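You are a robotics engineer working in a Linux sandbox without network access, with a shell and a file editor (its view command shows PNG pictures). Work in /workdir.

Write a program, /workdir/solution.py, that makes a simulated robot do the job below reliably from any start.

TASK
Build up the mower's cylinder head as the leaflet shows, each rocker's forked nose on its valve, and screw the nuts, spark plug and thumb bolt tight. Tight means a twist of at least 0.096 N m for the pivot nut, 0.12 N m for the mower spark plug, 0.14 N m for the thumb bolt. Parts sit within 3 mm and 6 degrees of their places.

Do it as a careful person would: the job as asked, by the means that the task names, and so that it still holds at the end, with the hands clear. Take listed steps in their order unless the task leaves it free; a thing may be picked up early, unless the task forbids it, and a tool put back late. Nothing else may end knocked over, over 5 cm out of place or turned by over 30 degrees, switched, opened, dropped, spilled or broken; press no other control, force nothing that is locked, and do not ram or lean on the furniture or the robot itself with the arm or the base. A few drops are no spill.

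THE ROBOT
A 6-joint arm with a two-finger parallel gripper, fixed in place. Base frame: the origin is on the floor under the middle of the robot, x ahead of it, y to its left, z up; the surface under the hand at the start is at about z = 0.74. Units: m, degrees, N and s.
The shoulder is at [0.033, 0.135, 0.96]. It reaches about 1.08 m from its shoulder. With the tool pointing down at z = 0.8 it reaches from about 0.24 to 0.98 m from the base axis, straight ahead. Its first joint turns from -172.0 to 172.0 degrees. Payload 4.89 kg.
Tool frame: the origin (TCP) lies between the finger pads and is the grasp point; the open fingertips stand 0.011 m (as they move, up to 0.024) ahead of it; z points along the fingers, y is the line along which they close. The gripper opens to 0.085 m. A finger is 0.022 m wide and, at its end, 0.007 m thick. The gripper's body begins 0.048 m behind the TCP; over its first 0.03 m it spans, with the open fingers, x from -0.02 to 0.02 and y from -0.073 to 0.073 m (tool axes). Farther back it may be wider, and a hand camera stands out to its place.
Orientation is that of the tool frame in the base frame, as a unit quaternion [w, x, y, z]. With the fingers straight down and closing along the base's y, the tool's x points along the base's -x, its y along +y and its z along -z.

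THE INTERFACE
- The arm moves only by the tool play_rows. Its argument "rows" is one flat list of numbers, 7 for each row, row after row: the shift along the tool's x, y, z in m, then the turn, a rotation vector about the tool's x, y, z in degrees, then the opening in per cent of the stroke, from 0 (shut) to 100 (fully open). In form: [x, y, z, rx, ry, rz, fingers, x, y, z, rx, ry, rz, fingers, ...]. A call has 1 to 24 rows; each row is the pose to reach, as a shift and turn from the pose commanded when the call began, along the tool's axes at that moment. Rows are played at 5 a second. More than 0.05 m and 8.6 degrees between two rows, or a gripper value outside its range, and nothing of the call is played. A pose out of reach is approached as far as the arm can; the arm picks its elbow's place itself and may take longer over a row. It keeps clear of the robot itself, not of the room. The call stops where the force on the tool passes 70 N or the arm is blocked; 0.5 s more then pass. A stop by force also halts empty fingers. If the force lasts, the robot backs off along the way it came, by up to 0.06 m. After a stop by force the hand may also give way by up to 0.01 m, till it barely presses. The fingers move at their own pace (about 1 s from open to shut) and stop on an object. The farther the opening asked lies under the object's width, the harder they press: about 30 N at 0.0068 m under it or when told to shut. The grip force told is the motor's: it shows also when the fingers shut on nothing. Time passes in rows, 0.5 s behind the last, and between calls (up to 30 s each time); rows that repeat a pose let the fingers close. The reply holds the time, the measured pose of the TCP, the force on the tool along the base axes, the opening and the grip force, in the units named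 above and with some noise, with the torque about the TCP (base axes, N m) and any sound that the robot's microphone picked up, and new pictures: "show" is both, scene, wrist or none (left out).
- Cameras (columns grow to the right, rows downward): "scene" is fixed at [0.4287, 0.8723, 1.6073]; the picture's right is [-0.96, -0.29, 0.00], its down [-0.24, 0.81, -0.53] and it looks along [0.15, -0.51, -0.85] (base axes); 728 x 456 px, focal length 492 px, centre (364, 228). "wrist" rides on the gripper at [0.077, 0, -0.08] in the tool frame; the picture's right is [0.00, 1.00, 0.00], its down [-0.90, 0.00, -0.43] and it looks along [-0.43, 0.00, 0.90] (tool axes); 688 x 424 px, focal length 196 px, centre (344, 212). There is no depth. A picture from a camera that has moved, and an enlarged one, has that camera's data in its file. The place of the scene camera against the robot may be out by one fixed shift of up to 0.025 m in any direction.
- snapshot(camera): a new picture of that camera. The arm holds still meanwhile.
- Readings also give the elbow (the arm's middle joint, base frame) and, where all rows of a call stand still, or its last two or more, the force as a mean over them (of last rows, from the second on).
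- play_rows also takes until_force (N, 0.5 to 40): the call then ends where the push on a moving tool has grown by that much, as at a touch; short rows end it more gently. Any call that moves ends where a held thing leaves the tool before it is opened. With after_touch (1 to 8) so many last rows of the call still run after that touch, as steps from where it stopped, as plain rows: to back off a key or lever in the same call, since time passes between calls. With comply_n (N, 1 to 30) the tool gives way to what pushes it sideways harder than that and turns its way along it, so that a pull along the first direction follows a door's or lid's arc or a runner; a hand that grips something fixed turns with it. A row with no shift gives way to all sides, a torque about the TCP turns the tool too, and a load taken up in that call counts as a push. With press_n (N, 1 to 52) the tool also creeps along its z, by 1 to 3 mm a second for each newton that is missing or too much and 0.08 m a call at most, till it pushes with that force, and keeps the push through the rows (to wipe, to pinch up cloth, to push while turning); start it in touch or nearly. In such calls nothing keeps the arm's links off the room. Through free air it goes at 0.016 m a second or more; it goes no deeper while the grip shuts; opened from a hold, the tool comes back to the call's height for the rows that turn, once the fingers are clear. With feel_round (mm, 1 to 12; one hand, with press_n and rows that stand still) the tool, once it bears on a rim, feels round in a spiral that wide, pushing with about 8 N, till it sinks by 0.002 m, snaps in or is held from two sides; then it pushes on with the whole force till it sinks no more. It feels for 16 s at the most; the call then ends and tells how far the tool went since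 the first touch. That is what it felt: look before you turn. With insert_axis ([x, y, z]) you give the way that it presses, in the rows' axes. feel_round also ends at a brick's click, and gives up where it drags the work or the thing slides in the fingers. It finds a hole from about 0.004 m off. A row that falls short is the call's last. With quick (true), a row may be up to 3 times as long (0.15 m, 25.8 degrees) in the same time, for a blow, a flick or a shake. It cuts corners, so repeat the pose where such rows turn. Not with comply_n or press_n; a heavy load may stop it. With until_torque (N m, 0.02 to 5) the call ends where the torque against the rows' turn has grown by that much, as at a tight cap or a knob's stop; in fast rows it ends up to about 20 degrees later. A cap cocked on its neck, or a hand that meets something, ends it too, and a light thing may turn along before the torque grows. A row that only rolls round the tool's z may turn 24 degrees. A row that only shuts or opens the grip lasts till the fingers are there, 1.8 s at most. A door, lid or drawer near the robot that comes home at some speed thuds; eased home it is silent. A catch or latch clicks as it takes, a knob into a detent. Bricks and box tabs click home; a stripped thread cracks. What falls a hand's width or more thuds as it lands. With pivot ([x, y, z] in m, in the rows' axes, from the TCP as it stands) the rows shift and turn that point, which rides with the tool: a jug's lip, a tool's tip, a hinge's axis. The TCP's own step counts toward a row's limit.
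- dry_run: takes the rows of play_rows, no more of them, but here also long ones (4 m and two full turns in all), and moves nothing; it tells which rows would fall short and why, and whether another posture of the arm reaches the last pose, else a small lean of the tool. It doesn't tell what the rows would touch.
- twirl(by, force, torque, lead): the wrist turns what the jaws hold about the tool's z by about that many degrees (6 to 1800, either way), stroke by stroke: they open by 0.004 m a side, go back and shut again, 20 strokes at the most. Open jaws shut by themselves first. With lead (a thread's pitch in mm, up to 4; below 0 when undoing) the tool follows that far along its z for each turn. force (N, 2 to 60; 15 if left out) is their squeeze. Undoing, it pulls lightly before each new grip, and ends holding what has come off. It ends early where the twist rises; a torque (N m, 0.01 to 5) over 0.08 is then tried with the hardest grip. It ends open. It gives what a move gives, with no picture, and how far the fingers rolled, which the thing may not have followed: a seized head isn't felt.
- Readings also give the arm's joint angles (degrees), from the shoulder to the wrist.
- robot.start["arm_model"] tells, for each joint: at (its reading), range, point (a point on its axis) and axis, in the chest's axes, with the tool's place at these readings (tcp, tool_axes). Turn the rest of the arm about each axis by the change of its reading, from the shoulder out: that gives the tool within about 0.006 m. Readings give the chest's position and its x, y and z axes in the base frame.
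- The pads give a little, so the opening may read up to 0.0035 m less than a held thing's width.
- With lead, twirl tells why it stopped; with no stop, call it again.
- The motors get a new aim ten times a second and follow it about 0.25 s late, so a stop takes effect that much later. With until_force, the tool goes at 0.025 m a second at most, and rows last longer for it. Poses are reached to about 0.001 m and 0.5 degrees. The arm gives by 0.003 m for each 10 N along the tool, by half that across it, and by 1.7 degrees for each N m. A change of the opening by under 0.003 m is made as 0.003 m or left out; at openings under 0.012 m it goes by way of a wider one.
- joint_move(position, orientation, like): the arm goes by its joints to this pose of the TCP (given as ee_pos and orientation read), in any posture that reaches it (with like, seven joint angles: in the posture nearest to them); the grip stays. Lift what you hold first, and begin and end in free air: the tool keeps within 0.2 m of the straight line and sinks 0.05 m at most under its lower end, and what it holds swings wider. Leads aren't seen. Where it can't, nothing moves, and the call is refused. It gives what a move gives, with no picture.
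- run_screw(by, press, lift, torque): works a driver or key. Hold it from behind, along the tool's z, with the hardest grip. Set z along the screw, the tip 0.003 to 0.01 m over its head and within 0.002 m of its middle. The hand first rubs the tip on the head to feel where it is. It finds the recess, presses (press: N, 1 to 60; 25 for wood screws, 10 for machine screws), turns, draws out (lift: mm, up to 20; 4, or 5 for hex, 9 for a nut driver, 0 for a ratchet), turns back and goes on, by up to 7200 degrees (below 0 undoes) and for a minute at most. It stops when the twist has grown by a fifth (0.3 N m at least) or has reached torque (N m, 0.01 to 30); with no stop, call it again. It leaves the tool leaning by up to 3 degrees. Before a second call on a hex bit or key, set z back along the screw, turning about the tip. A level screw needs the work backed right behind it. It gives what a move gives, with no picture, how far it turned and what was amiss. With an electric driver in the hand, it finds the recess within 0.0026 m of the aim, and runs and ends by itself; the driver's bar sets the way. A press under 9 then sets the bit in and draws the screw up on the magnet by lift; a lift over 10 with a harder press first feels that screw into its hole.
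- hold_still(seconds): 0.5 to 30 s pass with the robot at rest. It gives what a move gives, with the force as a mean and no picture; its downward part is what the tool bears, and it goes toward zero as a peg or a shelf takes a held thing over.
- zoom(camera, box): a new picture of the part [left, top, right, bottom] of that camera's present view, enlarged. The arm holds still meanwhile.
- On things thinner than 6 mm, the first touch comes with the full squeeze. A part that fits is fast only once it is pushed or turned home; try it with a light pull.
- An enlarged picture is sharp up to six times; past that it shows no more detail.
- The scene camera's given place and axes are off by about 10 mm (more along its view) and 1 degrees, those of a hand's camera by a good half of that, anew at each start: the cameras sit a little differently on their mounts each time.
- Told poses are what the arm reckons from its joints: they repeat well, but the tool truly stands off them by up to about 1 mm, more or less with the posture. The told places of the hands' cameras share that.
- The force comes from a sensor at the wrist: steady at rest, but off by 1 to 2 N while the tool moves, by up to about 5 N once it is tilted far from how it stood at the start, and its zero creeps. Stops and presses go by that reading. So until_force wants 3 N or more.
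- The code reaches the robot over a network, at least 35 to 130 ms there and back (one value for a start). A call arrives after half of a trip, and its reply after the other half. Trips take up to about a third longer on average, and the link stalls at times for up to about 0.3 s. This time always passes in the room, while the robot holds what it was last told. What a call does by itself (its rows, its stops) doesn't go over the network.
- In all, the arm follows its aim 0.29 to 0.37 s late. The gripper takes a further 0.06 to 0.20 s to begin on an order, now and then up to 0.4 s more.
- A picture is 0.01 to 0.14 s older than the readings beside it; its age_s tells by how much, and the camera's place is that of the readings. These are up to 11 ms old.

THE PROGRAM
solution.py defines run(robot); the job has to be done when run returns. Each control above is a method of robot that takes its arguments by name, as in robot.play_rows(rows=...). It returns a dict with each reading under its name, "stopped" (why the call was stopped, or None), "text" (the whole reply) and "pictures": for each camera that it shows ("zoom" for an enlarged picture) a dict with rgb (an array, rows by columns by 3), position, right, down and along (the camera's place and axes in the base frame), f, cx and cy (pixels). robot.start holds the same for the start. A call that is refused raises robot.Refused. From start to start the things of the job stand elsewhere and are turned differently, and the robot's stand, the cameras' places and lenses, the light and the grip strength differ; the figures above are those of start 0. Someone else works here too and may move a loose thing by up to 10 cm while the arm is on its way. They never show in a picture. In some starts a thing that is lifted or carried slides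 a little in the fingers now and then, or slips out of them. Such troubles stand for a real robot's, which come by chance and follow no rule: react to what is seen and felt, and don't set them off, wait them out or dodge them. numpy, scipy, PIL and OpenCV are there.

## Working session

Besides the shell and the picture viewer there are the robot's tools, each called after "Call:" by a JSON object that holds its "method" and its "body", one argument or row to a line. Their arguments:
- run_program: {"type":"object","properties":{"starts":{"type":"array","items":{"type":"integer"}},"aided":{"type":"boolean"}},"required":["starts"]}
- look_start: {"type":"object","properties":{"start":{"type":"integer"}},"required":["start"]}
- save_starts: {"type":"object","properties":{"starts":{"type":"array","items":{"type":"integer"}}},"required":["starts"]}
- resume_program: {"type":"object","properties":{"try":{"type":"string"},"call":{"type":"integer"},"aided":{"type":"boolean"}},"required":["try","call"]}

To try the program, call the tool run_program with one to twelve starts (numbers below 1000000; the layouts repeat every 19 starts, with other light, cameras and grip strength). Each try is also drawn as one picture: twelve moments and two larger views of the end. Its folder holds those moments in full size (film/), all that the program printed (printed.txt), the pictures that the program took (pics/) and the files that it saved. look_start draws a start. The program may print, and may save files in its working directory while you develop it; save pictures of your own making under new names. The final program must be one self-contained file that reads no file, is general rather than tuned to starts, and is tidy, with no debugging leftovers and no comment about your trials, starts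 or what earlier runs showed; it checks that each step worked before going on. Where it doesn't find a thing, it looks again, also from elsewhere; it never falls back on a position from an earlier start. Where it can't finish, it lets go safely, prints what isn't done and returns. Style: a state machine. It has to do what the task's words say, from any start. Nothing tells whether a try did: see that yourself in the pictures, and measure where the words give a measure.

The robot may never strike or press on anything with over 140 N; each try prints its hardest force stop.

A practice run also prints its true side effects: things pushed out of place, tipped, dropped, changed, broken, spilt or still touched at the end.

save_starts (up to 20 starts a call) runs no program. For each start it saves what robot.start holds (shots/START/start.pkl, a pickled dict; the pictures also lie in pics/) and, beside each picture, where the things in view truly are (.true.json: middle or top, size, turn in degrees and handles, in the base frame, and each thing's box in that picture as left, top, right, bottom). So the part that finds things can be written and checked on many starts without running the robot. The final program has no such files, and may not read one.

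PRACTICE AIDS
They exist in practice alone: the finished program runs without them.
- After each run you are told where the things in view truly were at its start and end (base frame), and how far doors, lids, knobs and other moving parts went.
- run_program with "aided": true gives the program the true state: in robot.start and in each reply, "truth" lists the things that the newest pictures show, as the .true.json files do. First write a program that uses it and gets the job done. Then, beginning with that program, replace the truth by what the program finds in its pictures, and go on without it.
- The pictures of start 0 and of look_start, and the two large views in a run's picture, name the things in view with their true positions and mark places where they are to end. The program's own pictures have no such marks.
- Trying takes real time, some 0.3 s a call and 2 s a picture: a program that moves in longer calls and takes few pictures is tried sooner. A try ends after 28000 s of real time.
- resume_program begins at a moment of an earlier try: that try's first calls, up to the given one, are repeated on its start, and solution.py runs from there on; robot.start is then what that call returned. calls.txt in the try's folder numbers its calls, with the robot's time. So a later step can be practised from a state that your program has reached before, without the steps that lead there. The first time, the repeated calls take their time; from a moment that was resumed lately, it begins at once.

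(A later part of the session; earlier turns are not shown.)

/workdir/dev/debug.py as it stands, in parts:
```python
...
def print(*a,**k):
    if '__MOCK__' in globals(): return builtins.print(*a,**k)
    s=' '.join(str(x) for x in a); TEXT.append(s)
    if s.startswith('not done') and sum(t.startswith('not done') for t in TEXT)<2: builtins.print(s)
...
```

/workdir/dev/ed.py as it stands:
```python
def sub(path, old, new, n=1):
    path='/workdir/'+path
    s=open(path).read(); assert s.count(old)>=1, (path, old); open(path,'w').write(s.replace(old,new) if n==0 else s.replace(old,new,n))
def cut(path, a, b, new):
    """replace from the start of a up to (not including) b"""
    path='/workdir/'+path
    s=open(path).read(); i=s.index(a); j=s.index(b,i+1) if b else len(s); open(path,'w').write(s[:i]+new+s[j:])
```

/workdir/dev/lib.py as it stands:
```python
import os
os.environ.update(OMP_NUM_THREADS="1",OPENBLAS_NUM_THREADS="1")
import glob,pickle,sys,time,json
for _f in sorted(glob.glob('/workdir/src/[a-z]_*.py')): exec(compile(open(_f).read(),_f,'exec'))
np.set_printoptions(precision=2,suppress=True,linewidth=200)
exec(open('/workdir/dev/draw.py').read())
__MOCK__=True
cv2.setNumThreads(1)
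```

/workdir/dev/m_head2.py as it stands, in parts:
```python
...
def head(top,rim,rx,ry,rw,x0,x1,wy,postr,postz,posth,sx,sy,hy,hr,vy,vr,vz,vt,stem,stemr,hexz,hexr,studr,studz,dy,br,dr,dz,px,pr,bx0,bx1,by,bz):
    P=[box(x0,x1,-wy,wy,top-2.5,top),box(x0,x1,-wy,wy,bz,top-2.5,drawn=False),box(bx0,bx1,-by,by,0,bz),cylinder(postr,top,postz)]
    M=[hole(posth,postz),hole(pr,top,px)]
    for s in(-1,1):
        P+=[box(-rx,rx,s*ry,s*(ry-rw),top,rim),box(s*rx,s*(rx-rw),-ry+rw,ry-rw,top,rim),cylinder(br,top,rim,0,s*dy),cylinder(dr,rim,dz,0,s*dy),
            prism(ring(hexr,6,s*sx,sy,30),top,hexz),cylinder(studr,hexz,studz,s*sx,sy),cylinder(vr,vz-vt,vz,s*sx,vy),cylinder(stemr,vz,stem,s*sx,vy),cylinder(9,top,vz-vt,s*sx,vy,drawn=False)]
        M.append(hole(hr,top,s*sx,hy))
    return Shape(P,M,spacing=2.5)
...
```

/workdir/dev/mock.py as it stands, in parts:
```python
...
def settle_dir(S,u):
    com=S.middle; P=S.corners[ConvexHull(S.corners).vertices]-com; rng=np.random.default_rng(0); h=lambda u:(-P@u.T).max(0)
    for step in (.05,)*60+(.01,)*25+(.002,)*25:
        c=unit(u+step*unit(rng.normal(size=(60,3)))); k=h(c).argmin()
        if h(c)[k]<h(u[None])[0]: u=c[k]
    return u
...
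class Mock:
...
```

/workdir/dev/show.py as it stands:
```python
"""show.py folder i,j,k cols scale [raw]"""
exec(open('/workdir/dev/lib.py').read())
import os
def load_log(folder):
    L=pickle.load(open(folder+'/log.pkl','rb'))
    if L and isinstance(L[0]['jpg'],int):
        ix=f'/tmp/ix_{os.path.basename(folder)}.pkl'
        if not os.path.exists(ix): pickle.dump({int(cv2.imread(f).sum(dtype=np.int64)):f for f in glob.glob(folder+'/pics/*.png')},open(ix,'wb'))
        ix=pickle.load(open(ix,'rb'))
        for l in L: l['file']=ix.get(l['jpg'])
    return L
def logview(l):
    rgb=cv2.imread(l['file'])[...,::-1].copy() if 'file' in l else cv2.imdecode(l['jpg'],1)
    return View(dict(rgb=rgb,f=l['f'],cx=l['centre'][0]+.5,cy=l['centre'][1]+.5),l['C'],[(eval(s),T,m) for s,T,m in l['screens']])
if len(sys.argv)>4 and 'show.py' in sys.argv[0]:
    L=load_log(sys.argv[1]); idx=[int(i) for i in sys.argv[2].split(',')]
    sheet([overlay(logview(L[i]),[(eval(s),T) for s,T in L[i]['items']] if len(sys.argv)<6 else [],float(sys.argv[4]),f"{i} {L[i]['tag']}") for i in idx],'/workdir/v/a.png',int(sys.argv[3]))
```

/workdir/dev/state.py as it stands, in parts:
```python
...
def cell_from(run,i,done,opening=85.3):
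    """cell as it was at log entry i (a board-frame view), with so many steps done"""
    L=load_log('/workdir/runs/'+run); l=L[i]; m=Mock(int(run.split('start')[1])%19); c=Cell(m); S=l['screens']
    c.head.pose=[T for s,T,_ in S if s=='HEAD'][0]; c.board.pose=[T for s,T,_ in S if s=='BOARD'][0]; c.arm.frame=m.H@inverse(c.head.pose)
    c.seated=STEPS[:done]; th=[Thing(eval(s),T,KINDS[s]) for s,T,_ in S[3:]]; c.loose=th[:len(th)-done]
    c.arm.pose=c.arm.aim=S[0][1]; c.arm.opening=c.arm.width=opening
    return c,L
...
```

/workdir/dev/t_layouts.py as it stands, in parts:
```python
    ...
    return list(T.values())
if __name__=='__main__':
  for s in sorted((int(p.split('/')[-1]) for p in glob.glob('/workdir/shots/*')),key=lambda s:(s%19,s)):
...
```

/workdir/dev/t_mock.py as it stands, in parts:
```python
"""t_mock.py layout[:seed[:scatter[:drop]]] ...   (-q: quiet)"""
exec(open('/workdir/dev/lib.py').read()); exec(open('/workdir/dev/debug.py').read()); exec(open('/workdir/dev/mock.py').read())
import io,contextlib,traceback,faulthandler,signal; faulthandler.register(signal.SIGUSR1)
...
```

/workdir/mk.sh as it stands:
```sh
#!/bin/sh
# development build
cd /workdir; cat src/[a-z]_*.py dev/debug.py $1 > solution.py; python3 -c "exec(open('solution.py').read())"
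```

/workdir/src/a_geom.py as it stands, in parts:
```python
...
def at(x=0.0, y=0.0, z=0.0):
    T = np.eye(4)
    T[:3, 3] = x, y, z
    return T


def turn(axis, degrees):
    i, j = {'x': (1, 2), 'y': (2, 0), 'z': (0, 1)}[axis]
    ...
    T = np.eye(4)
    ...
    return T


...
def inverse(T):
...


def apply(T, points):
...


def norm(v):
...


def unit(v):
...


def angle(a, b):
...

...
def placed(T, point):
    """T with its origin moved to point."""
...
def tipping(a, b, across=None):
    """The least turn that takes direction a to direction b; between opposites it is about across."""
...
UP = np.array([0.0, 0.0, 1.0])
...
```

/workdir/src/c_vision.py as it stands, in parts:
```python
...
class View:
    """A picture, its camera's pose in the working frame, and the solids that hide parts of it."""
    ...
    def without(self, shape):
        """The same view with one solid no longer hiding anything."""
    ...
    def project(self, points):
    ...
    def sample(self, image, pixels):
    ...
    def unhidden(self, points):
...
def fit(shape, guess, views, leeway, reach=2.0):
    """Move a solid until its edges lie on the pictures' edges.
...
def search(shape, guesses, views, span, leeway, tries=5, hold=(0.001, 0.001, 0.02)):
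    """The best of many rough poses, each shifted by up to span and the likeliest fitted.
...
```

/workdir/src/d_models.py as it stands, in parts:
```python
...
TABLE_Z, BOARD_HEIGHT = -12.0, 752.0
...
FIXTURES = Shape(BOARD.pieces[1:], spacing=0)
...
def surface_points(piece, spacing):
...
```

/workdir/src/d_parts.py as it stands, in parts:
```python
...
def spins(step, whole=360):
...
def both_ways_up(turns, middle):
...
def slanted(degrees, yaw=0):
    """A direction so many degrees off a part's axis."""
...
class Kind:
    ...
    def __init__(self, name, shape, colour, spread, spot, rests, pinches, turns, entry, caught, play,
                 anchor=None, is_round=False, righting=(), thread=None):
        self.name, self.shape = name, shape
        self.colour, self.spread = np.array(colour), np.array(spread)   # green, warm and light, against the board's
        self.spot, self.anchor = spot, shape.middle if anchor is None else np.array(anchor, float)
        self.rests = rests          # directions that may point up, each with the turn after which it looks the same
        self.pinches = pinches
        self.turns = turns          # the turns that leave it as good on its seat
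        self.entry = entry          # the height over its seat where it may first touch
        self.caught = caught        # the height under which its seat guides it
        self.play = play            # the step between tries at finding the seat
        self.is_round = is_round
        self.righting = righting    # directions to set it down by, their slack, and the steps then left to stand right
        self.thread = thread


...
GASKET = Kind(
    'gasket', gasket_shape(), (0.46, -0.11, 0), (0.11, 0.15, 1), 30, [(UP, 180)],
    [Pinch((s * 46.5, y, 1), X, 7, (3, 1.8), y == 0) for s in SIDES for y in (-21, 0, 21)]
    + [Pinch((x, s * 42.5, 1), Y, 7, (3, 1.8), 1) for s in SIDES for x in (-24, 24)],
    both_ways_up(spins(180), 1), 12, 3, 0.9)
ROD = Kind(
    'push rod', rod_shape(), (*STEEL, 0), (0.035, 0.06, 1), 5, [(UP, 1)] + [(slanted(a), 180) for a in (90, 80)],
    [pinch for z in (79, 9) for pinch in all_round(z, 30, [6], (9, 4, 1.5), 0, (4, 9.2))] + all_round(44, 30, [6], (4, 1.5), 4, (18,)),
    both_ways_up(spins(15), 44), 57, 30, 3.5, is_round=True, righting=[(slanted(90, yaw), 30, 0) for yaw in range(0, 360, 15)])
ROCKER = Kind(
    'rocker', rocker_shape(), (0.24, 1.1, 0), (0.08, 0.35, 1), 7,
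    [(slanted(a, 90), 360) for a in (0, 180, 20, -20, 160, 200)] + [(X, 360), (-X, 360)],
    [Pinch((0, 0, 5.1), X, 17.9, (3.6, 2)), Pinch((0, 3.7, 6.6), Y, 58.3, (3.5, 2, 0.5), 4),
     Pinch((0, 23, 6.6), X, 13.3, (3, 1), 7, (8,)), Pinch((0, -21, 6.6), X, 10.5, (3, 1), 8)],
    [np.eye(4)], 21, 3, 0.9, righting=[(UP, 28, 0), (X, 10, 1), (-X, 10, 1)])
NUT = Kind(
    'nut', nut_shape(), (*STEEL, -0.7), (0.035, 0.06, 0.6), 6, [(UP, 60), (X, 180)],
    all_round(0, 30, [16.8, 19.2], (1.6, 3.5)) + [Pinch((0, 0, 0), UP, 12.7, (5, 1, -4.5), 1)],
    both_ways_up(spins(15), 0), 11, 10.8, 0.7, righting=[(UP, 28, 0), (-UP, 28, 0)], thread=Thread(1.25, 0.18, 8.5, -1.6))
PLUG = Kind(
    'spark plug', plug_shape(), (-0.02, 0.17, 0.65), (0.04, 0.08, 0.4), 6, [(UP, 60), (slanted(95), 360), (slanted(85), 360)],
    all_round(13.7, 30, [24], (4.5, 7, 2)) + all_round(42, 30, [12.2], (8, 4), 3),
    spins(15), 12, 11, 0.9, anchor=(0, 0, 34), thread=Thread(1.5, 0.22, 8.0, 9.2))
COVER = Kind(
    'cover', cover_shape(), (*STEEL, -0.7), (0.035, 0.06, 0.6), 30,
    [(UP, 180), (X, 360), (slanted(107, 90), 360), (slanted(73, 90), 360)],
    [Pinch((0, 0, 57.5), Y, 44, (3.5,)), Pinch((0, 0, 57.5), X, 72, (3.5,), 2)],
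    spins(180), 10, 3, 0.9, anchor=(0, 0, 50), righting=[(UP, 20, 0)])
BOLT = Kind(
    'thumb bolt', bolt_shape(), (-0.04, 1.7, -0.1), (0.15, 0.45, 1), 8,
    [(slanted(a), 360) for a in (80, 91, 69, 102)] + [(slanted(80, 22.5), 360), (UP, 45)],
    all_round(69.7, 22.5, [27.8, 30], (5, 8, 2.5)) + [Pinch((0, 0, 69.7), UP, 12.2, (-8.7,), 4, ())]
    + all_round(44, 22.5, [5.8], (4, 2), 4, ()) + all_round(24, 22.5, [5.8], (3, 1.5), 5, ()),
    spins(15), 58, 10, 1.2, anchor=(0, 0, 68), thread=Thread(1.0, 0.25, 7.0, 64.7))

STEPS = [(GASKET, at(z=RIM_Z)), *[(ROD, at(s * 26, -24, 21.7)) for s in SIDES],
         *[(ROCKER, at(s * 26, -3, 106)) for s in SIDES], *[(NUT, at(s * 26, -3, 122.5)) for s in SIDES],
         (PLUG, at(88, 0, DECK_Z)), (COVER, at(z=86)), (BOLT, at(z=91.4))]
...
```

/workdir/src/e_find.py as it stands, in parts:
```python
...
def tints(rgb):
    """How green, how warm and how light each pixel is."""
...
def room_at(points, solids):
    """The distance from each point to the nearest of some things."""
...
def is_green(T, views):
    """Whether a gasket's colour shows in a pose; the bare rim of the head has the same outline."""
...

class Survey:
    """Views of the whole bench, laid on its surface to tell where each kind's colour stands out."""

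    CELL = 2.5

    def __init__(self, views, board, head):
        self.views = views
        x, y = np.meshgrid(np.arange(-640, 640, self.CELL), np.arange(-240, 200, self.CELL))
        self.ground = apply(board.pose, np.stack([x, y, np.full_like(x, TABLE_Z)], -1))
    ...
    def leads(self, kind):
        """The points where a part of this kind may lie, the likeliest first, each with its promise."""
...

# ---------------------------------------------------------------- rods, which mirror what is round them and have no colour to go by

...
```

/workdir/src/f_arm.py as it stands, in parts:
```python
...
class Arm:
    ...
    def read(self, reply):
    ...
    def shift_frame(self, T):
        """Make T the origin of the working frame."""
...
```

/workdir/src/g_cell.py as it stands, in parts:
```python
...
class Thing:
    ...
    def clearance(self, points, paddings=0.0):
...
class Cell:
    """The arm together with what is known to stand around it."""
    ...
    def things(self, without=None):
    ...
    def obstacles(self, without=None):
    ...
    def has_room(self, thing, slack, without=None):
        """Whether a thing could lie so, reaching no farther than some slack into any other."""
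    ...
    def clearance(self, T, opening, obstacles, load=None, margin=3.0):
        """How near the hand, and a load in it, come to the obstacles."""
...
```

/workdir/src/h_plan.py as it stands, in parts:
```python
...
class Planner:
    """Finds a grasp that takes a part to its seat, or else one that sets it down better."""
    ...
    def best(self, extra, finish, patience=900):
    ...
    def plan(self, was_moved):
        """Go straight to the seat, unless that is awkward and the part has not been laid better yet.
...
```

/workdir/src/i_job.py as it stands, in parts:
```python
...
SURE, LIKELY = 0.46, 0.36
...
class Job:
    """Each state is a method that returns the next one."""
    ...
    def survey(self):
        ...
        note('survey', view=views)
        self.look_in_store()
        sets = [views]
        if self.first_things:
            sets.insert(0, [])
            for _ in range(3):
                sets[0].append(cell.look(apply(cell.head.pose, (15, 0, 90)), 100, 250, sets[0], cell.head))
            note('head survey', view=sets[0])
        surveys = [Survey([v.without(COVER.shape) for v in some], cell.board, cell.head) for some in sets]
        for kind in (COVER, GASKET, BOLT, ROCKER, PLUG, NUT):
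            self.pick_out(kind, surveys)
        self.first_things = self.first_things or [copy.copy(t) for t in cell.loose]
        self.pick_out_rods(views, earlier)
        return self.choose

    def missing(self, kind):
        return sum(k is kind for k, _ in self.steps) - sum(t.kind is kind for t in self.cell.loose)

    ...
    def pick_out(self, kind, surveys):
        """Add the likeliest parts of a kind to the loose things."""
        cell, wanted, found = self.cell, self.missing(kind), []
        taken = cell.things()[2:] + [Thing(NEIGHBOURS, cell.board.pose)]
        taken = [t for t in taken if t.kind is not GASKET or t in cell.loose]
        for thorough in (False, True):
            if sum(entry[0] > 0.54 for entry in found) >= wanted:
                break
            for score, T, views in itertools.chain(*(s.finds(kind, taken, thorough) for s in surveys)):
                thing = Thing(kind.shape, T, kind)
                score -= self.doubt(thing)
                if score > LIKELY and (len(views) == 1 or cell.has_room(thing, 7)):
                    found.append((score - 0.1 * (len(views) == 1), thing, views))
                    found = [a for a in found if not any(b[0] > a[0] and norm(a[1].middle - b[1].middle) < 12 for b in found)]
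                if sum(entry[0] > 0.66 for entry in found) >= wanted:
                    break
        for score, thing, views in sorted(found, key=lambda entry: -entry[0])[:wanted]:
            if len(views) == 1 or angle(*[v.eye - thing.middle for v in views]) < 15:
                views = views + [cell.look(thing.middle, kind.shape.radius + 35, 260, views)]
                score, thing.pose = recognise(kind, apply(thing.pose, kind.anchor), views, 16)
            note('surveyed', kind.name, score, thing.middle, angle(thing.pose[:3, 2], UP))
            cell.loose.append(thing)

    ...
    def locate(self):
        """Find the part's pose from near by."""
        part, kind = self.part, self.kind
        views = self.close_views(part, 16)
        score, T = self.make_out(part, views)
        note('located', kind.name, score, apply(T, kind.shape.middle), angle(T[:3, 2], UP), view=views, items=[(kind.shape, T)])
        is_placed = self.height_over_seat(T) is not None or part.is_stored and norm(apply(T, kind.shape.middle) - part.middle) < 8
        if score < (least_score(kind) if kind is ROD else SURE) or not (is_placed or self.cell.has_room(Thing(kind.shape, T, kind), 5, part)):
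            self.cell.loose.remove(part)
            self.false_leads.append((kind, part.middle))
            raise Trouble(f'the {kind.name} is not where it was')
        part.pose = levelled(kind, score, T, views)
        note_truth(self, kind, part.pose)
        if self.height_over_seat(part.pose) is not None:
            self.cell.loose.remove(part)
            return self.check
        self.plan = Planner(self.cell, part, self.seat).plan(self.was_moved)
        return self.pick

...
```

```bash
cd /workdir && cat src/c_vision.py; grep -n "^def \|^class \|    def " src/a_geom.py
```

```text
# ---------------------------------------------------------------- pictures and edge fitting

def camera_pose(picture):
    T = at(*(1000 * np.array(picture['position'])))
    T[:3, :3] = Rotation.from_matrix(np.array([picture[k] for k in ('right', 'down', 'along')]).T).as_matrix()
    return T


def gradients(rgb):
    """The softened picture, its gradient tensor with its brightness, and the level of its grain."""
    soft = cv2.GaussianBlur(rgb, (0, 0), 0.9)
    gx, gy = [cv2.Sobel(soft, cv2.CV_32F, *order) / 8 for order in ((1, 0), (0, 1))]
    tensor = np.dstack([(gx * gx).mean(2), (gx * gy).mean(2), (gy * gy).mean(2)])
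    grain = float(np.sqrt(np.percentile(tensor[::3, ::3, 0] + tensor[::3, ::3, 2], 40)))
    return soft, np.dstack([cv2.GaussianBlur(tensor, (0, 0), 0.6), soft.mean(2)]), grain


class View:
    """A picture, its camera's pose in the working frame, and the solids that hide parts of it."""

    def __init__(self, picture, pose, screens=()):
        self.rgb, self.pose, self.screens = np.asarray(picture['rgb']), pose, list(screens)
        self.f, self.centre = picture['f'], np.array([picture['cx'], picture['cy']]) - 0.5
        self.size = np.array(self.rgb.shape[1::-1])
        self.soft, self.slopes, self.grain = gradients(self.rgb.astype(np.float32))

    @property
    def eye(self):
        return self.pose[:3, 3]

    def without(self, shape):
        """The same view with one solid no longer hiding anything."""
        view = copy.copy(self)
        view.screens = [screen for screen in self.screens if screen[0] is not shape]
        return view

    def seen_from(self, T):
        """The same view with T as the origin of its frame."""
        view = copy.copy(self)
        view.pose = inverse(T) @ self.pose
        view.screens = [(shape, inverse(T) @ pose, margin) for shape, pose, margin in self.screens]
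        return view

    def project(self, points):
        p = apply(inverse(self.pose), points)
        return self.f * p[..., :2] / np.maximum(p[..., 2:], 1.0) + self.centre

    def ray(self, pixel):
        return unit(self.pose[:3, :3] @ np.r_[(pixel - self.centre) / self.f, 1])

    def within(self, pixels, border=3):
        return np.all((pixels > border) & (pixels < self.size - 1 - border), axis=-1)

    def sample(self, image, pixels):
        pixels = np.asarray(pixels, np.float32)
        grid = pixels if pixels.ndim == 3 else pixels[None]
        values = cv2.remap(image, grid[..., 0], grid[..., 1], cv2.INTER_LINEAR, borderMode=cv2.BORDER_REPLICATE)
        return values if pixels.ndim == 3 else values[0]

    def unhidden(self, points):
        clear = self.within(self.project(points))
        for shape, T, margin in self.screens:
            if clear.any():
                local = inverse(T)
                clear[clear] = ~shape.hides(apply(local, points[clear]), apply(local, self.eye), margin)
        return clear

    def outlined(self, things):
        """The pixels on and about some things."""
        mask = np.zeros(self.rgb.shape[:2], np.uint8)
        for thing in things:
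            for piece in thing.shape.pieces:
                cv2.fillConvexPoly(mask, cv2.convexHull(np.int32(self.project(apply(thing.pose, piece.corners)))), 1)
        return cv2.dilate(mask, np.ones((15, 15)))

    def showing(self, shape, T):
        index = shape.showing(apply(inverse(T), self.eye))
        return index[self.unhidden(apply(T, shape.points[index]))]

    def nearest_edges(self, pixels, normals, spread):
        """For each pixel, the offset along its normal to the likeliest edge, and the trust in it."""
        steps = np.arange(-np.ceil(2.2 * spread) - 1, np.ceil(2.2 * spread) + 2)
        s = self.sample(self.slopes, pixels[:, None] + steps[:, None] * normals[:, None])
        nx, ny = normals[:, :1], normals[:, 1:]
        energy = np.sqrt(np.maximum((s[..., 0] - s[..., 2]) * (nx * nx - ny * ny) + 4 * s[..., 1] * nx * ny, 0))
        before, here, after = energy[:, :-2], energy[:, 1:-1], energy[:, 2:]
        offset = steps[1:-1] + 0.5 * (before - after) / np.minimum(before - 2 * here + after, -1e-6)
        faint = 2.0 * self.grain + 0.012 * s[:, 1:-1, 3] + 0.2
        trust = here ** 2 / (here ** 2 + faint ** 2) * ((here >= before) & (here > after))
        trust *= np.exp(-0.5 * np.minimum((offset / spread) ** 2, 50))
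        best = np.arange(len(pixels)), trust.argmax(1)
        return np.clip(offset[best], steps[0], steps[-1]), trust[best]


def edge_equations(shape, T, view, index, reach):
    """Offsets to the picture's edges, with their slopes against the solid's pose."""
    world = apply(T, shape.points[index])
    to_camera = inverse(view.pose)
    p, t = apply(to_camera, world), shape.tangents[index] @ (to_camera @ T)[:3, :3].T
    flat = p[:, :2] / p[:, 2:]
    along = t[:, :2] - flat * t[:, 2:]
    normals = unit(np.c_[-along[:, 1], along[:, 0]])
    spread = max(1.2, reach * view.f / np.median(p[:, 2]))
    offset, trust = view.nearest_edges(view.f * flat + view.centre, normals, spread)
    slope = view.f / p[:, 2:] * np.c_[normals, -(normals * flat).sum(1)] @ to_camera[:3, :3]
    slope = np.c_[slope, np.radians(np.cross(world - apply(T, shape.middle), slope))]
    return offset, trust, np.minimum(norm(along) * 1.5, 1), slope, np.full(len(index), spread)


def evidence(shape, T, views):
    """The share of a solid's edges that the pictures show just where they belong."""
    found, total = 0.0, 3.0
    for v in views:
        index = v.showing(shape, T)
        if len(index) > 3:
            _, trust, weight, _, _ = edge_equations(shape, T, v, index, 0.0)
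            found, total = found + trust @ weight, total + weight.sum()
    return found / total


def fit(shape, guess, views, leeway, reach=2.0):
    """Move a solid until its edges lie on the pictures' edges.

    leeway is the expected error of the guess (3 shifts, 3 turns), reach the distance in mm at
    which edges are first sought.  Returns the share of the edges that was found, and the pose.
    """
    stiffness, pivot = 1 / np.array(leeway, float) ** 2, at(*apply(guess, shape.middle))
    x, T, score = np.zeros(6), guess, 0.0
    for k, now in enumerate([reach * 0.62 ** k for k in range(20) if reach * 0.62 ** k > 0.13] + [0.0] * 3):
        if k % 3 == 0:
            seen = [(v, v.showing(shape, T)) for v in views]
        parts = [edge_equations(shape, T, v, index, now) for v, index in seen if len(index) > 8]
        if not parts:
            return 0.0, guess
        offset, trust, weight, slope, spread = map(np.concatenate, zip(*parts))
        score, step = float(trust @ weight / (weight.sum() + 3)), np.zeros(6)
        for _ in range(3):
            w = trust * weight / (spread ** 2 + 4 * (offset - slope @ step) ** 2)
            step = np.linalg.solve(slope.T * w @ slope + np.diag(stiffness), slope.T @ (w * offset) - stiffness * x)
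        x += step
        T = pivot @ from_vector(x) @ inverse(pivot) @ guess
    return score, T


class EdgeField:
    """A coarse map of the edge directions about a point, to try many poses of a solid against."""

    def __init__(self, view, shape, point, cell, span):
        self.view, self.shape = view, shape
        per_mm = view.f / max(apply(inverse(view.pose), point)[2], 20)
        self.scale = min(1.0, 1 / (cell * per_mm))
        small = cv2.resize(view.rgb.astype(np.float32), None, fx=self.scale, fy=self.scale, interpolation=cv2.INTER_AREA)
        _, slopes, grain = gradients(small)
        xx, xy, yy, light = np.moveaxis(slopes, -1, 0)
        doubled = xx - yy + 2j * xy
        steps = int(np.ceil(span * per_mm * self.scale))
        self.border = 2 * steps + 2
        self.field = np.pad(doubled / (abs(doubled) + (grain + 0.03 * light + 0.5) ** 2), self.border)
        self.shifts = np.array(list(itertools.product(range(-steps, steps + 1), repeat=2)))
        self.shifts = self.shifts[norm(self.shifts) <= steps + 0.5]
        self.margin = steps + 1

    def match(self, T, screened):
        """How well the solid matches when shifted at best, and the ray through its middle then."""
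        view, shape = self.view, self.shape
        index = view.showing(shape, T) if screened else []
        if len(index) < 20:
            index = shape.showing(apply(inverse(T), view.eye))
        index = index[::1 + len(index) // 300]
        pixels = view.project(apply(T, shape.points[index]))
        along = (view.project(apply(T, shape.points[index] + shape.tangents[index])) - pixels) @ (1, 1j)
        cells = np.round((pixels + 0.5) * self.scale - 0.5).astype(int) + self.border
        cells = np.clip(cells, self.margin, np.array(self.field.shape[::-1]) - 1 - self.margin)
        stride = (1, self.field.shape[1])
        weights = abs(along) / (abs(along).max() + 1e-9)
        values = self.field.ravel()[(self.shifts @ stride)[:, None] + cells @ stride]
        scores = (values @ (-weights * np.exp(-2j * np.angle(along))).astype(np.complex64)).real / weights.sum() ** 0.8
        best = scores.argmax()
        return scores[best], view.ray(view.project(apply(T, shape.middle)) + self.shifts[best] / self.scale)


def search(shape, guesses, views, span, leeway, tries=5, hold=(0.001, 0.001, 0.02)):
    """The best of many rough poses, each shifted by up to span and the likeliest fitted.

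    hold tells how strongly the shift is held back along each axis.
    """
    cell = min(max(shape.radius / 30, 0.55), shape.radius / 25, 2.0)
    fields = [EdgeField(v, shape, apply(guesses[0], shape.middle), cell, span) for v in views]
    ranked, hold = [], np.diag(hold)
    for T in guesses:
        scores, rays = zip(*[field.match(T, span < 12 and len(guesses) < 25) for field in fields])
        across = [np.eye(3) - np.outer(ray, ray) for ray in rays]
        middle = apply(T, shape.middle)
        moved = np.linalg.solve(sum(across) + hold, sum(A @ v.eye for A, v in zip(across, views)) + hold @ middle)
        miss = max(norm(A @ (moved - v.eye)) for A, v in zip(across, views))
        ranked.append((sum(scores) * (1 - 0.05 * max(0, miss / cell - 1.5)), at(*(moved - middle)) @ T))
    ranked.sort(key=lambda entry: -entry[0])
    return max((fit(shape, T, views, leeway, min(2.2 * cell, span)) for _, T in ranked[:tries]), key=lambda result: result[0])


def calibrate(views, heads, expected):
    """The error of the camera's mount and the head's pose that agree best with the head as each view saw it."""
    points = HEAD.points[::25]
    seen = [v.project(apply(T, points)) for v, T in zip(views, heads)]

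    def misses(x):
        H, out = expected @ from_vector(x[6:]), [x * (0.1, 0.1, 0.1, 1, 1, 1, 0.01, 0.01, 2, 10, 10, 0.1)]
        for v, pixels in zip(views, seen):
            p = apply(inverse(v.pose @ from_vector(x[:6])) @ H, points)
            out.append((p[:, :2] - (pixels - v.centre) / v.f * p[:, 2:]).ravel())
        return np.concatenate(out)

    result = least_squares(misses, np.zeros(12))
    return np.sqrt(np.mean(result.fun[12:] ** 2)), from_vector(result.x[:6]), expected @ from_vector(result.x[6:])
15:def at(x=0.0, y=0.0, z=0.0):
21:def turn(axis, degrees):
29:def from_vector(v):
36:def to_vector(T):
40:def inverse(T):
47:def apply(T, points):
51:def norm(v):
55:def unit(v):
59:def angle(a, b):
63:def wrap(degrees, period=360.0):
67:def heading(v):
71:def placed(T, point):
78:def tipping(a, b, across=None):
92:class Piece:
95:    def __init__(self, corners, is_round=False, drawn=True):
102:    def moved(self, T):
105:    def edges(self):
115:def ring(radius, sides=24, x=0.0, y=0.0, phase=0.0):
120:def prism(outline, z0, z1, **kind):
124:def box(x0, x1, y0, y1, z0, z1, **kind):
128:def lathed(*profile, x=0.0, y=0.0, **kind):
134:def cylinder(radius, z0, z1, x=0.0, y=0.0, **kind):
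138:def hole(radius, z, x=0.0, y=0.0, facing=1):
143:class Shape:
146:    def __init__(self, pieces, marks=(), spacing=2.0):
156:    def sample_edges(self, marks, spacing):
175:    def distance(self, points):
180:    def hides(self, points, eye, grown=0.0):
194:    def showing(self, eye):
```

```bash
cd /workdir && cat > dev/t_cover.py <<'EOF'
"""t_cover.py kind n seed : share of random resting places (after a drop) that the planner can take"""
exec(open('/workdir/dev/lib.py').read()); exec(open('/workdir/dev/debug.py').read()); exec(open('/workdir/dev/mock.py').read())
KIND=dict(gasket=GASKET,rod=ROD,rocker=ROCKER,nut=NUT,plug=PLUG,cover=COVER,bolt=BOLT)
def case(name,rng):
    kind=KIND[name]
    while True:
        L=int(rng.integers(19)); m=Mock(L); cell=Cell(m); cell.arm.shift_frame(m.B)
        cell.loose=[Thing(KIND[b.name].shape,inverse(m.B)@b.T,KIND[b.name]) for b in m.bodies]
        k=int(rng.choice([i for i,s in enumerate(STEPS) if s[0] is kind]))
        for kd,seat in STEPS[:k+1]:
            part=min([t for t in cell.loose if t.kind is kd],key=lambda t:norm(t.middle-(cell.head.pose@seat)[:3,3])); cell.loose.remove(part)
        cell.seated=STEPS[:k]; seat=cell.head.pose@seat; obs=cell.obstacles()
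        S=kind.shape; pts=np.vstack([surface_points(p,3) for p in S.pieces])
        for _ in range(30):
            f=np.clip(rng.uniform(-.3,1.3),0,1); p=(1-f)*part.middle+f*seat[:3,3]+np.r_[rng.normal(size=2)*35,0]
            u=settle_dir(S,unit(rng.normal(size=3)+(0,0,3*(name in('cover','gasket'))))); R=turn('z',rng.uniform(0,360))@tipping(u,UP)
            zs=np.arange(200,-14,-.5); col=np.c_[np.tile(p[:2],(len(zs),1)),zs]; floor=zs[np.argmax(room_at(col,obs)<=0)]
            if floor>85 and floor<140: floor=78
            T=placed(R,p)@at(*-S.middle); T=at(z=floor+.6-apply(T,pts)[:,2].min())@T
            for r in (0,2,4,7,10,14,19,25,32,40):
                ok=[U for U in [at(r*np.cos(a),r*np.sin(a))@T for a in rng.permutation(12 if r else 1)*np.pi/6] if room_at(apply(U,pts),obs).min()>-.1 and room_at(np.r_[apply(U,S.middle)[:2],floor-1][None],obs)[0]<=0]
                if ok:
                    th=Thing(S,ok[0],kind); cell.loose.append(th); return L,cell,th,seat,floor
if __name__=='__main__' and 't_cover' in sys.argv[0]:
    name,n,seed=sys.argv[1],int(sys.argv[2]),int(sys.argv[3]); bad=[]; t0=time.time()
    for i in range(n):
        L,cell,part,seat,floor=case(name,np.random.default_rng((seed,i)))
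        try: Planner(cell,part,seat).plan(False)
        except Trouble:
            near=sorted((round(t.clearance(apply(part.pose,part.shape.points))),t.kind.name if t.kind else 'head' if t is cell.head else 'fix') for t in cell.things(part)[1:]+[Thing(FIXTURES,cell.board.pose)])
            bad.append(f'{i}:L{L} h{apply(inverse(cell.head.pose),part.middle).round().astype(int).tolist()} {angle(part.pose[:3,2],UP):.0f} {[x for x in near if x[0]<12][:3]}'.replace("'",'').replace(', ',','))
    print(name,len(bad),'of',n,f'{time.time()-t0:.0f}s'); print('   '+'\n   '.join(bad))
EOF
printf '%s\n' plug nut rocker bolt rod cover | xargs -P2 -I{} timeout 180 python3 dev/t_cover.py {} 40 1
```

```text
plug 4 of 40 74s
   1:L9 h[174,-42,10] 98 [(0,cover),(3,head)]
   5:L15 h[150,3,10] 98 [(1,head)]
   11:L17 h[153,-70,10] 98 [(0,cover),(0,head)]
   38:L6 h[181,-33,10] 98 [(1,cover)]
nut 4 of 40 92s
   1:L9 h[-8,-28,85] 180 [(1,gasket),(1,head),(8,push rod)]
   13:L5 h[-4,26,87] 90 [(1,head),(3,gasket),(11,rocker)]
   14:L16 h[2,19,85] 0 [(1,head),(11,gasket)]
   23:L0 h[-4,-30,85] 0 [(1,gasket),(1,head),(11,push rod)]
rocker 0 of 40 34s
   
bolt 1 of 40 70s
   5:L15 h[69,5,88] 80 [(1,head),(2,cover),(2,gasket)]
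rod 0 of 40 88s
   
cover 0 of 40 80s
   
```

```bash
cd /workdir && cat > dev/t_lead.py <<'EOF'
"""t_lead.py run done KIND x,y,z [surveys] : how the surveys of a run do on one part whose middle is known"""
exec(open('/workdir/dev/state.py').read())
run,done,kind,true=sys.argv[1],int(sys.argv[2]),eval(sys.argv[3]),np.array(eval(sys.argv[4])); L=load_log('/workdir/runs/'+run)
B=[i for i,l in enumerate(L) if l['tag'].startswith('survey')]; B=[B[k:k+8] for k in range(0,len(B),8)]
for k in eval(sys.argv[5]):
    idx=B[k]; hd=[i for i in range(idx[-1]+1,idx[-1]+4) if L[i]['tag'].startswith('head survey')]
    c,_=cell_from(run,idx[0],done); j=Job.__new__(Job); j.cell=c; j.steps=STEPS[done:]; j.false_leads=[]; c.loose=[t for t in c.loose if t.kind is not kind or t.is_stored]
    c.look=lambda *a,**k: (print('  (extra look)'),a[3][0])[1]
    t=time.time(); sets=[[logview(L[i]) for i in ii] for ii in(hd,idx) if ii]
    _n=note; note=lambda *a,**k:None; S=j.find_cover(sets) if hasattr(j,'find_cover') else [Survey([v.without(COVER.shape) for v in vs],c.board,c.head) for vs in sets]
    for s in S:
        ld=s.leads(kind); print('  leads',[(i,round(float(p),2),(q-true).round().astype(int).tolist()) for i,(p,q) in enumerate(ld) if norm(q-true)<70][:3],'of',len(ld))
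    n=len(c.loose); j.pick_out(kind,S); note=_n
    print(k,[(t.middle-true).round().tolist()+[round(angle(t.pose[:3,2],UP))] for t in c.loose[n:]],round(time.time()-t),'s')
EOF
timeout 280 python3 dev/t_lead.py 016_start100 0 GASKET -126.6,37.5,41 1,2,3,4 & timeout 280 python3 dev/t_lead.py 016_start90 0 GASKET -177,49,22 1,2 > /tmp/o2; wait; cat /tmp/o2
```

```text
  leads [(0, 0.08, [1, 19, -33])] of 4
  leads [] of 8
  (extra look)
1 [[469.0, 34.0, -49.0, 7]] 13 s
  leads [(0, 0.05, [6, 49, -33])] of 4
  leads [] of 5
  (extra look)
2 [[-86.0, -239.0, -45.0, 4]] 11 s
  leads [(0, 0.08, [1, 17, -33])] of 3
  leads [] of 8
  (extra look)
3 [[251.0, -230.0, -40.0, 12]] 13 s
  leads [(0, 0.08, [0, 17, -33])] of 4
  leads [(0, 0.07, [-5, 17, -33])] of 8
4 [[-0.0, 0.0, 0.0, 51]] 11 s
  leads [(0, 0.06, [-9, 30, -14])] of 3
  leads [(0, 0.1, [14, 60, -14])] of 7
1 [] 13 s
  leads [(0, 0.06, [-9, 30, -14])] of 3
  leads [(0, 0.1, [4, 28, -14])] of 3
  (extra look)
2 [[-3.0, 1.0, -4.0, 14]] 8 s
```

```bash
cd /workdir && cat > /tmp/g.py <<'EOF'
exec(open('/workdir/dev/state.py').read())
ims=[]
for run,ii in(('016_start100',(19,23,24)),('016_start90',(17,24,25))):
    L=load_log('/workdir/runs/'+run)
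    for i in ii:
        v=logview(L[i]); g=tints(v.soft)[...,0]; m=np.uint8(255*np.clip((g-.1)/.4,0,1))
        ims.append(cv2.resize(np.hstack([v.rgb,np.dstack([m]*3)]),None,fx=.42,fy=.42,interpolation=cv2.INTER_AREA))
cv2.imwrite('/workdir/v/a.png',np.vstack([np.hstack(ims[k:k+2]) for k in(0,2,4)])[...,::-1])
EOF
timeout 100 python3 /tmp/g.py
```

```text
(no output)
```

View /workdir/v/a.png

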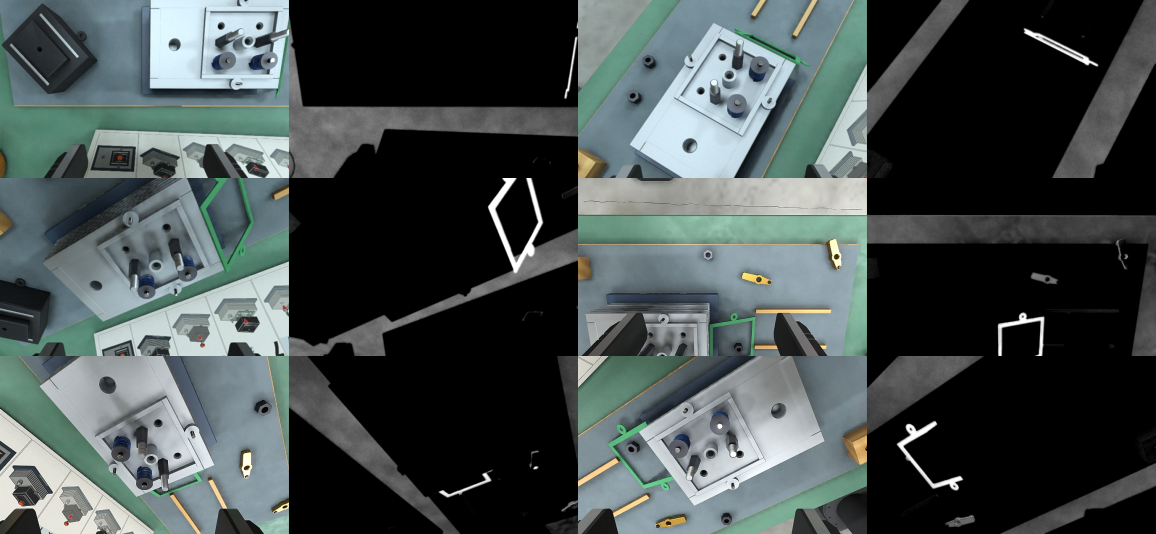

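```bash
cd /workdir && cp -r src /tmp/src_before_ctx5 && cat > /tmp/e1.py <<'EOF'
exec(open('/workdir/dev/ed.py').read())
F='src/e_find.py'
cut(F,'class Survey:','# ---------------------------------------------------------------- rods','''def greens_of(view):
    """A view that shows nothing but the gasket's colour."""
    green = np.uint8(40 + 200 * np.clip((tints(view.rgb)[..., 0] - 0.3) / 0.15, 0, 1))
    picture = {'rgb': np.dstack([green] * 3), 'f': view.f, 'cx': view.centre[0] + 0.5, 'cy': view.centre[1] + 0.5}
    return View(picture, view.pose, view.screens)


class Survey:
    """Views of the whole bench, laid on its surface to tell where each kind's colour stands out."""

    CELL = 2.5

    def __init__(self, views, board, standing):
        self.views = views
        x, y = np.meshgrid(np.arange(-640, 640, self.CELL), np.arange(-240, 200, self.CELL))
        self.ground = apply(board.pose, np.stack([x, y, np.full_like(x, TABLE_Z)], -1))
        for thing in [board] + standing:
            local = apply(inverse(thing.pose), self.ground)[..., :2]
            for corners in (piece.corners for piece in thing.shape.pieces if np.ptp(piece.corners, axis=0)[:2].min() > 30):
                under = np.all((local > corners[:, :2].min(0)) & (local < corners[:, :2].max(0)), -1)
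                self.ground[under, 2] = np.maximum(self.ground[under, 2], apply(thing.pose, corners)[:, 2].max())
        self.odds = np.where((abs(self.ground[..., 2] - 30) < 25) | (np.abs(x) > 480) | (y < -215), 0.4, 1)
        bare = (np.abs(x) < 360) & (np.abs(y) < 125) & (self.ground[..., 2] < 5)
        self.tints = [tints(v.soft) for v in views]
        on_board = [v.sample(t, v.project(self.ground))[seen & bare] for v, t, seen in zip(views, self.tints, self.seen(8))]
        usual = np.median(np.vstack(on_board), 0)
        for t, colours in zip(self.tints, on_board):
            t -= np.r_[usual[:2], np.median(colours[:, 2]) if len(colours) > 500 else usual[2]].astype(np.float32)

    @functools.lru_cache(8)
    def seen(self, lift):
        """For each view, where it shows the points at some height over the surface."""
        return [v.unhidden((self.ground + lift * UP).reshape(-1, 3)).reshape(self.odds.shape) for v in self.views]

    def leads(self, kind, lift):
        """The points at some height over the surface where a part of this kind may lie, each with its promise."""
        points, total, count = self.ground + lift * UP, 0.0, 0.3
        for v, t, seen in zip(self.views, self.tints, self.seen(lift)):
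            like = np.exp(-0.5 * (((t - kind.colour) / kind.spread) ** 2).sum(-1)).astype(np.float32)
            total, count = total + seen * v.sample(like, v.project(points)), count + seen
        size = kind.spot / self.CELL
        promise = cv2.GaussianBlur(total / count, (0, 0), size * (1.5 if kind is GASKET else 1))
        if kind.spot < 20:
            promise -= cv2.GaussianBlur(total / count, (0, 0), 2.5 * size)
        peaks = (promise == cv2.dilate(promise, np.ones((int(4 * size),) * 2))) & (promise > 0.008)
        return list(zip((promise * self.odds)[peaks], points[peaks]))

    def finds(self, kind, taken, thorough):
        """What may be parts of a kind, apart from the things already known: score, pose and the views of each."""
        leads = sorted((lead for lift in kind.lifts for lead in self.leads(kind, lift)), key=lambda lead: -lead[0])
        tried = []
        for promise, point in leads:
            is_new = all(norm(point - other) > 3 * kind.spot for other in tried) and room_at(point[None], taken)[0] > 4
            views = self.showing(point) if is_new and len(tried) < (4 if thorough else 16) else []
            if views:
                tried.append(point)
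                score, T = recognise(kind, point, views, 20 if kind is ROCKER else kind.spot + 4, thorough)
                yield score * min(1.0, 0.55 + 3.5 * promise), T, views

    def showing(self, point):
        """The two views that show a point best."""
        views = [v for v in self.views if v.unhidden(point[None] + 5 * UP)[0]]
        return sorted(views, key=lambda v: np.abs(v.project(point) / v.size - 0.5).max())[:2]


def attitudes(kind, thorough=False):
    """The ways a part of this kind may lie."""
    rests = kind.rests
    if thorough:
        count = 42 if kind is GASKET else 90
        rests = [(slanted(np.degrees(np.arccos(1 - (2 * k + 1) / 90)), 137.5 * k), 360) for k in range(count)]
    step = float(np.clip(400 / kind.shape.radius, 6, 15)) * (1.3 if thorough else 1)
    return [spin @ tipping(up, UP) for up, period in rests for spin in spins(step, period)]


def recognise(kind, anchor, views, span, thorough=False):
    """The score and the pose of a part whose anchor is near a point."""
    guesses = [placed(R, anchor - R[:3, :3] @ kind.anchor) for R in attitudes(kind, thorough)]
    leeway, tries = (4, 4, 4, 10, 10, 10), 12 if thorough else 6
    if kind is not GASKET:
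        return search(kind.shape, guesses, views, span, leeway, tries)
    T = search(kind.shape, guesses, [greens_of(v) for v in views], span + 25, leeway, tries)[1]
    score, T = fit(kind.shape, T, views, leeway, 1.0)
    return score * is_green(T, views), T


''')
P='src/d_parts.py'
sub(P,"anchor=None, is_round=False, righting=(), thread=None):","anchor=None, lifts=(8,), is_round=False, righting=(), thread=None):")
sub(P,"        self.rests = rests ","        self.lifts = lifts          # the heights over a surface at which its coloured spot is sought\n        self.rests = rests ")
sub(P,"both_ways_up(spins(180), 1), 12, 3, 0.9)","both_ways_up(spins(180), 1), 12, 3, 0.9, lifts=(8, 44))")
sub(P,"anchor=(0, 0, 34), thread","anchor=(0, 0, 34), lifts=(8, 26, 44), thread")
sub(P,"anchor=(0, 0, 50), righting","anchor=(0, 0, 50), lifts=(50,), righting")
sub(P,"anchor=(0, 0, 68), thread","anchor=(0, 0, 68), lifts=(8, 26, 44), thread")
J='src/i_job.py'
sub(J,"""        surveys = [Survey([v.without(COVER.shape) for v in some], cell.board, cell.head) for some in sets]
        for kind in (COVER, GASKET, BOLT, ROCKER, PLUG, NUT):
""","""        surveys = self.find_cover(sets)
        for kind in (GASKET, BOLT, ROCKER, PLUG, NUT):
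""")
sub(J,"""    def missing(self, kind):""","""    def find_cover(self, sets):
        \"\"\"Find the cover first, as it hides and bears other things; then lay each set of views on the bench.\"\"\"
        cell = self.cell
        if self.missing(COVER) > 0:
            for view in itertools.chain(*sets):
                view.screens = view.without(COVER.shape).screens
            self.pick_out(COVER, [Survey(views, cell.board, [cell.head]) for views in sets])
        covers = [t for t in cell.things() if t.kind is COVER]
        for view in itertools.chain(*sets):
            view.screens = view.without(COVER.shape).screens + [(t.shape, t.pose, 0.3) for t in covers]
        return [Survey(views, cell.board, [cell.head] + [t for t in covers if t.pose[2, 2] > 0.95]) for views in sets]

    def missing(self, kind):""")
sub(J,"if score > LIKELY and (len(views) == 1 or cell.has_room(thing, 7)):","if score > LIKELY and (len(views) == 1 or cell.has_room(thing, 7 + 9 * (kind is GASKET))):")
sub(J,"self.cell.has_room(Thing(kind.shape, T, kind), 5, part)):","self.cell.has_room(Thing(kind.shape, T, kind), 5 + 9 * (score > 0.6), part)):")
sub('dev/t_lead.py',"ld=s.leads(kind);","ld=sorted((l for h in kind.lifts for l in s.leads(kind,h)),key=lambda l:-l[0]);")
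EOF
python3 /tmp/e1.py; sh mk.sh; cat dev/lib.py | head -8
timeout 280 python3 dev/t_lead.py 016_start100 0 GASKET -126.6,37.5,41 1,2,3,4 & (timeout 280 python3 dev/t_lead.py 016_start90 0 GASKET -177,49,22 1,2;  timeout 200 python3 dev/t_lead.py 016_start104 7 PLUG 198,-26,36 4,5,6) > /tmp/o2; wait; cat /tmp/o2
```

```text
import os
os.environ.update(OMP_NUM_THREADS="1",OPENBLAS_NUM_THREADS="1")
import glob,pickle,sys,time,json
for _f in sorted(glob.glob('/workdir/src/[a-z]_*.py')): exec(compile(open(_f).read(),_f,'exec'))
np.set_printoptions(precision=2,suppress=True,linewidth=200)
exec(open('/workdir/dev/draw.py').read())
__MOCK__=True
cv2.setNumThreads(1)
  leads [(0, 0.08, [1, 14, -33]), (1, 0.07, [16, 19, 3])] of 7
  leads [(0, 0.08, [-2, 22, 3])] of 15
1 [[0.0, 0.0, -0.0, 52]] 71 s
  leads [(0, 0.05, [6, 49, -33]), (2, 0.02, [21, 39, 17])] of 6
  leads [(0, 0.09, [16, 22, 3]), (1, 0.09, [6, 59, -33])] of 11
2 [[-0.0, 0.0, 0.0, 52]] 58 s
  leads [(0, 0.08, [1, 14, -33]), (1, 0.07, [16, 17, 3])] of 6
  leads [(0, 0.08, [-2, 20, 3])] of 15
3 [[-0.0, 0.0, 0.0, 52]] 60 s
  leads [(0, 0.08, [0, 15, -33]), (1, 0.08, [15, 17, 3])] of 7
  leads [(0, 0.07, [-5, 15, -33]), (1, 0.07, [-12, 25, 3])] of 15
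4 [[-0.0, 0.0, 0.0, 52]] 53 s
  leads [(0, 0.06, [-9, 30, -14]), (1, 0.06, [14, 15, 22])] of 6
  leads [(0, 0.1, [11, 58, -14]), (1, 0.1, [-6, -2, 22])] of 15
1 [] 72 s
  leads [(0, 0.06, [-9, 30, -14]), (1, 0.06, [14, 15, 22])] of 6
  leads [(0, 0.1, [1, 25, -14]), (1, 0.09, [9, 8, 22])] of 8
  (extra look)
2 [[3.0, -2.0, 8.0, 11]] 60 s
  leads [(100, 0.05, [-61, 4, -28]), (138, 0.02, [-11, 29, 23]), (152, 0.01, [-38, 49, 23])] of 187
  leads [(256, 0.03, [-1, 29, 23]), (359, 0.01, [-8, 34, 41]), (381, 0.01, [19, -31, -28])] of 411
  (extra look)
4 [[-402.0, 255.0, -1.0, 100]] 42 s
  leads [] of 188
  leads [(242, 0.03, [-1, 30, 24]), (330, 0.01, [-48, -38, -28]), (357, 0.01, [14, 35, 42])] of 416
5 [[-246.0, 41.0, 64.0, 88]] 39 s
  leads [] of 191
  leads [(5, 0.24, [-21, 4, 8]), (37, 0.14, [-18, 2, -10]), (113, 0.09, [-6, -13, -28])] of 410
6 [[-18.0, 4.0, 0.0, 1]] 7 s
```

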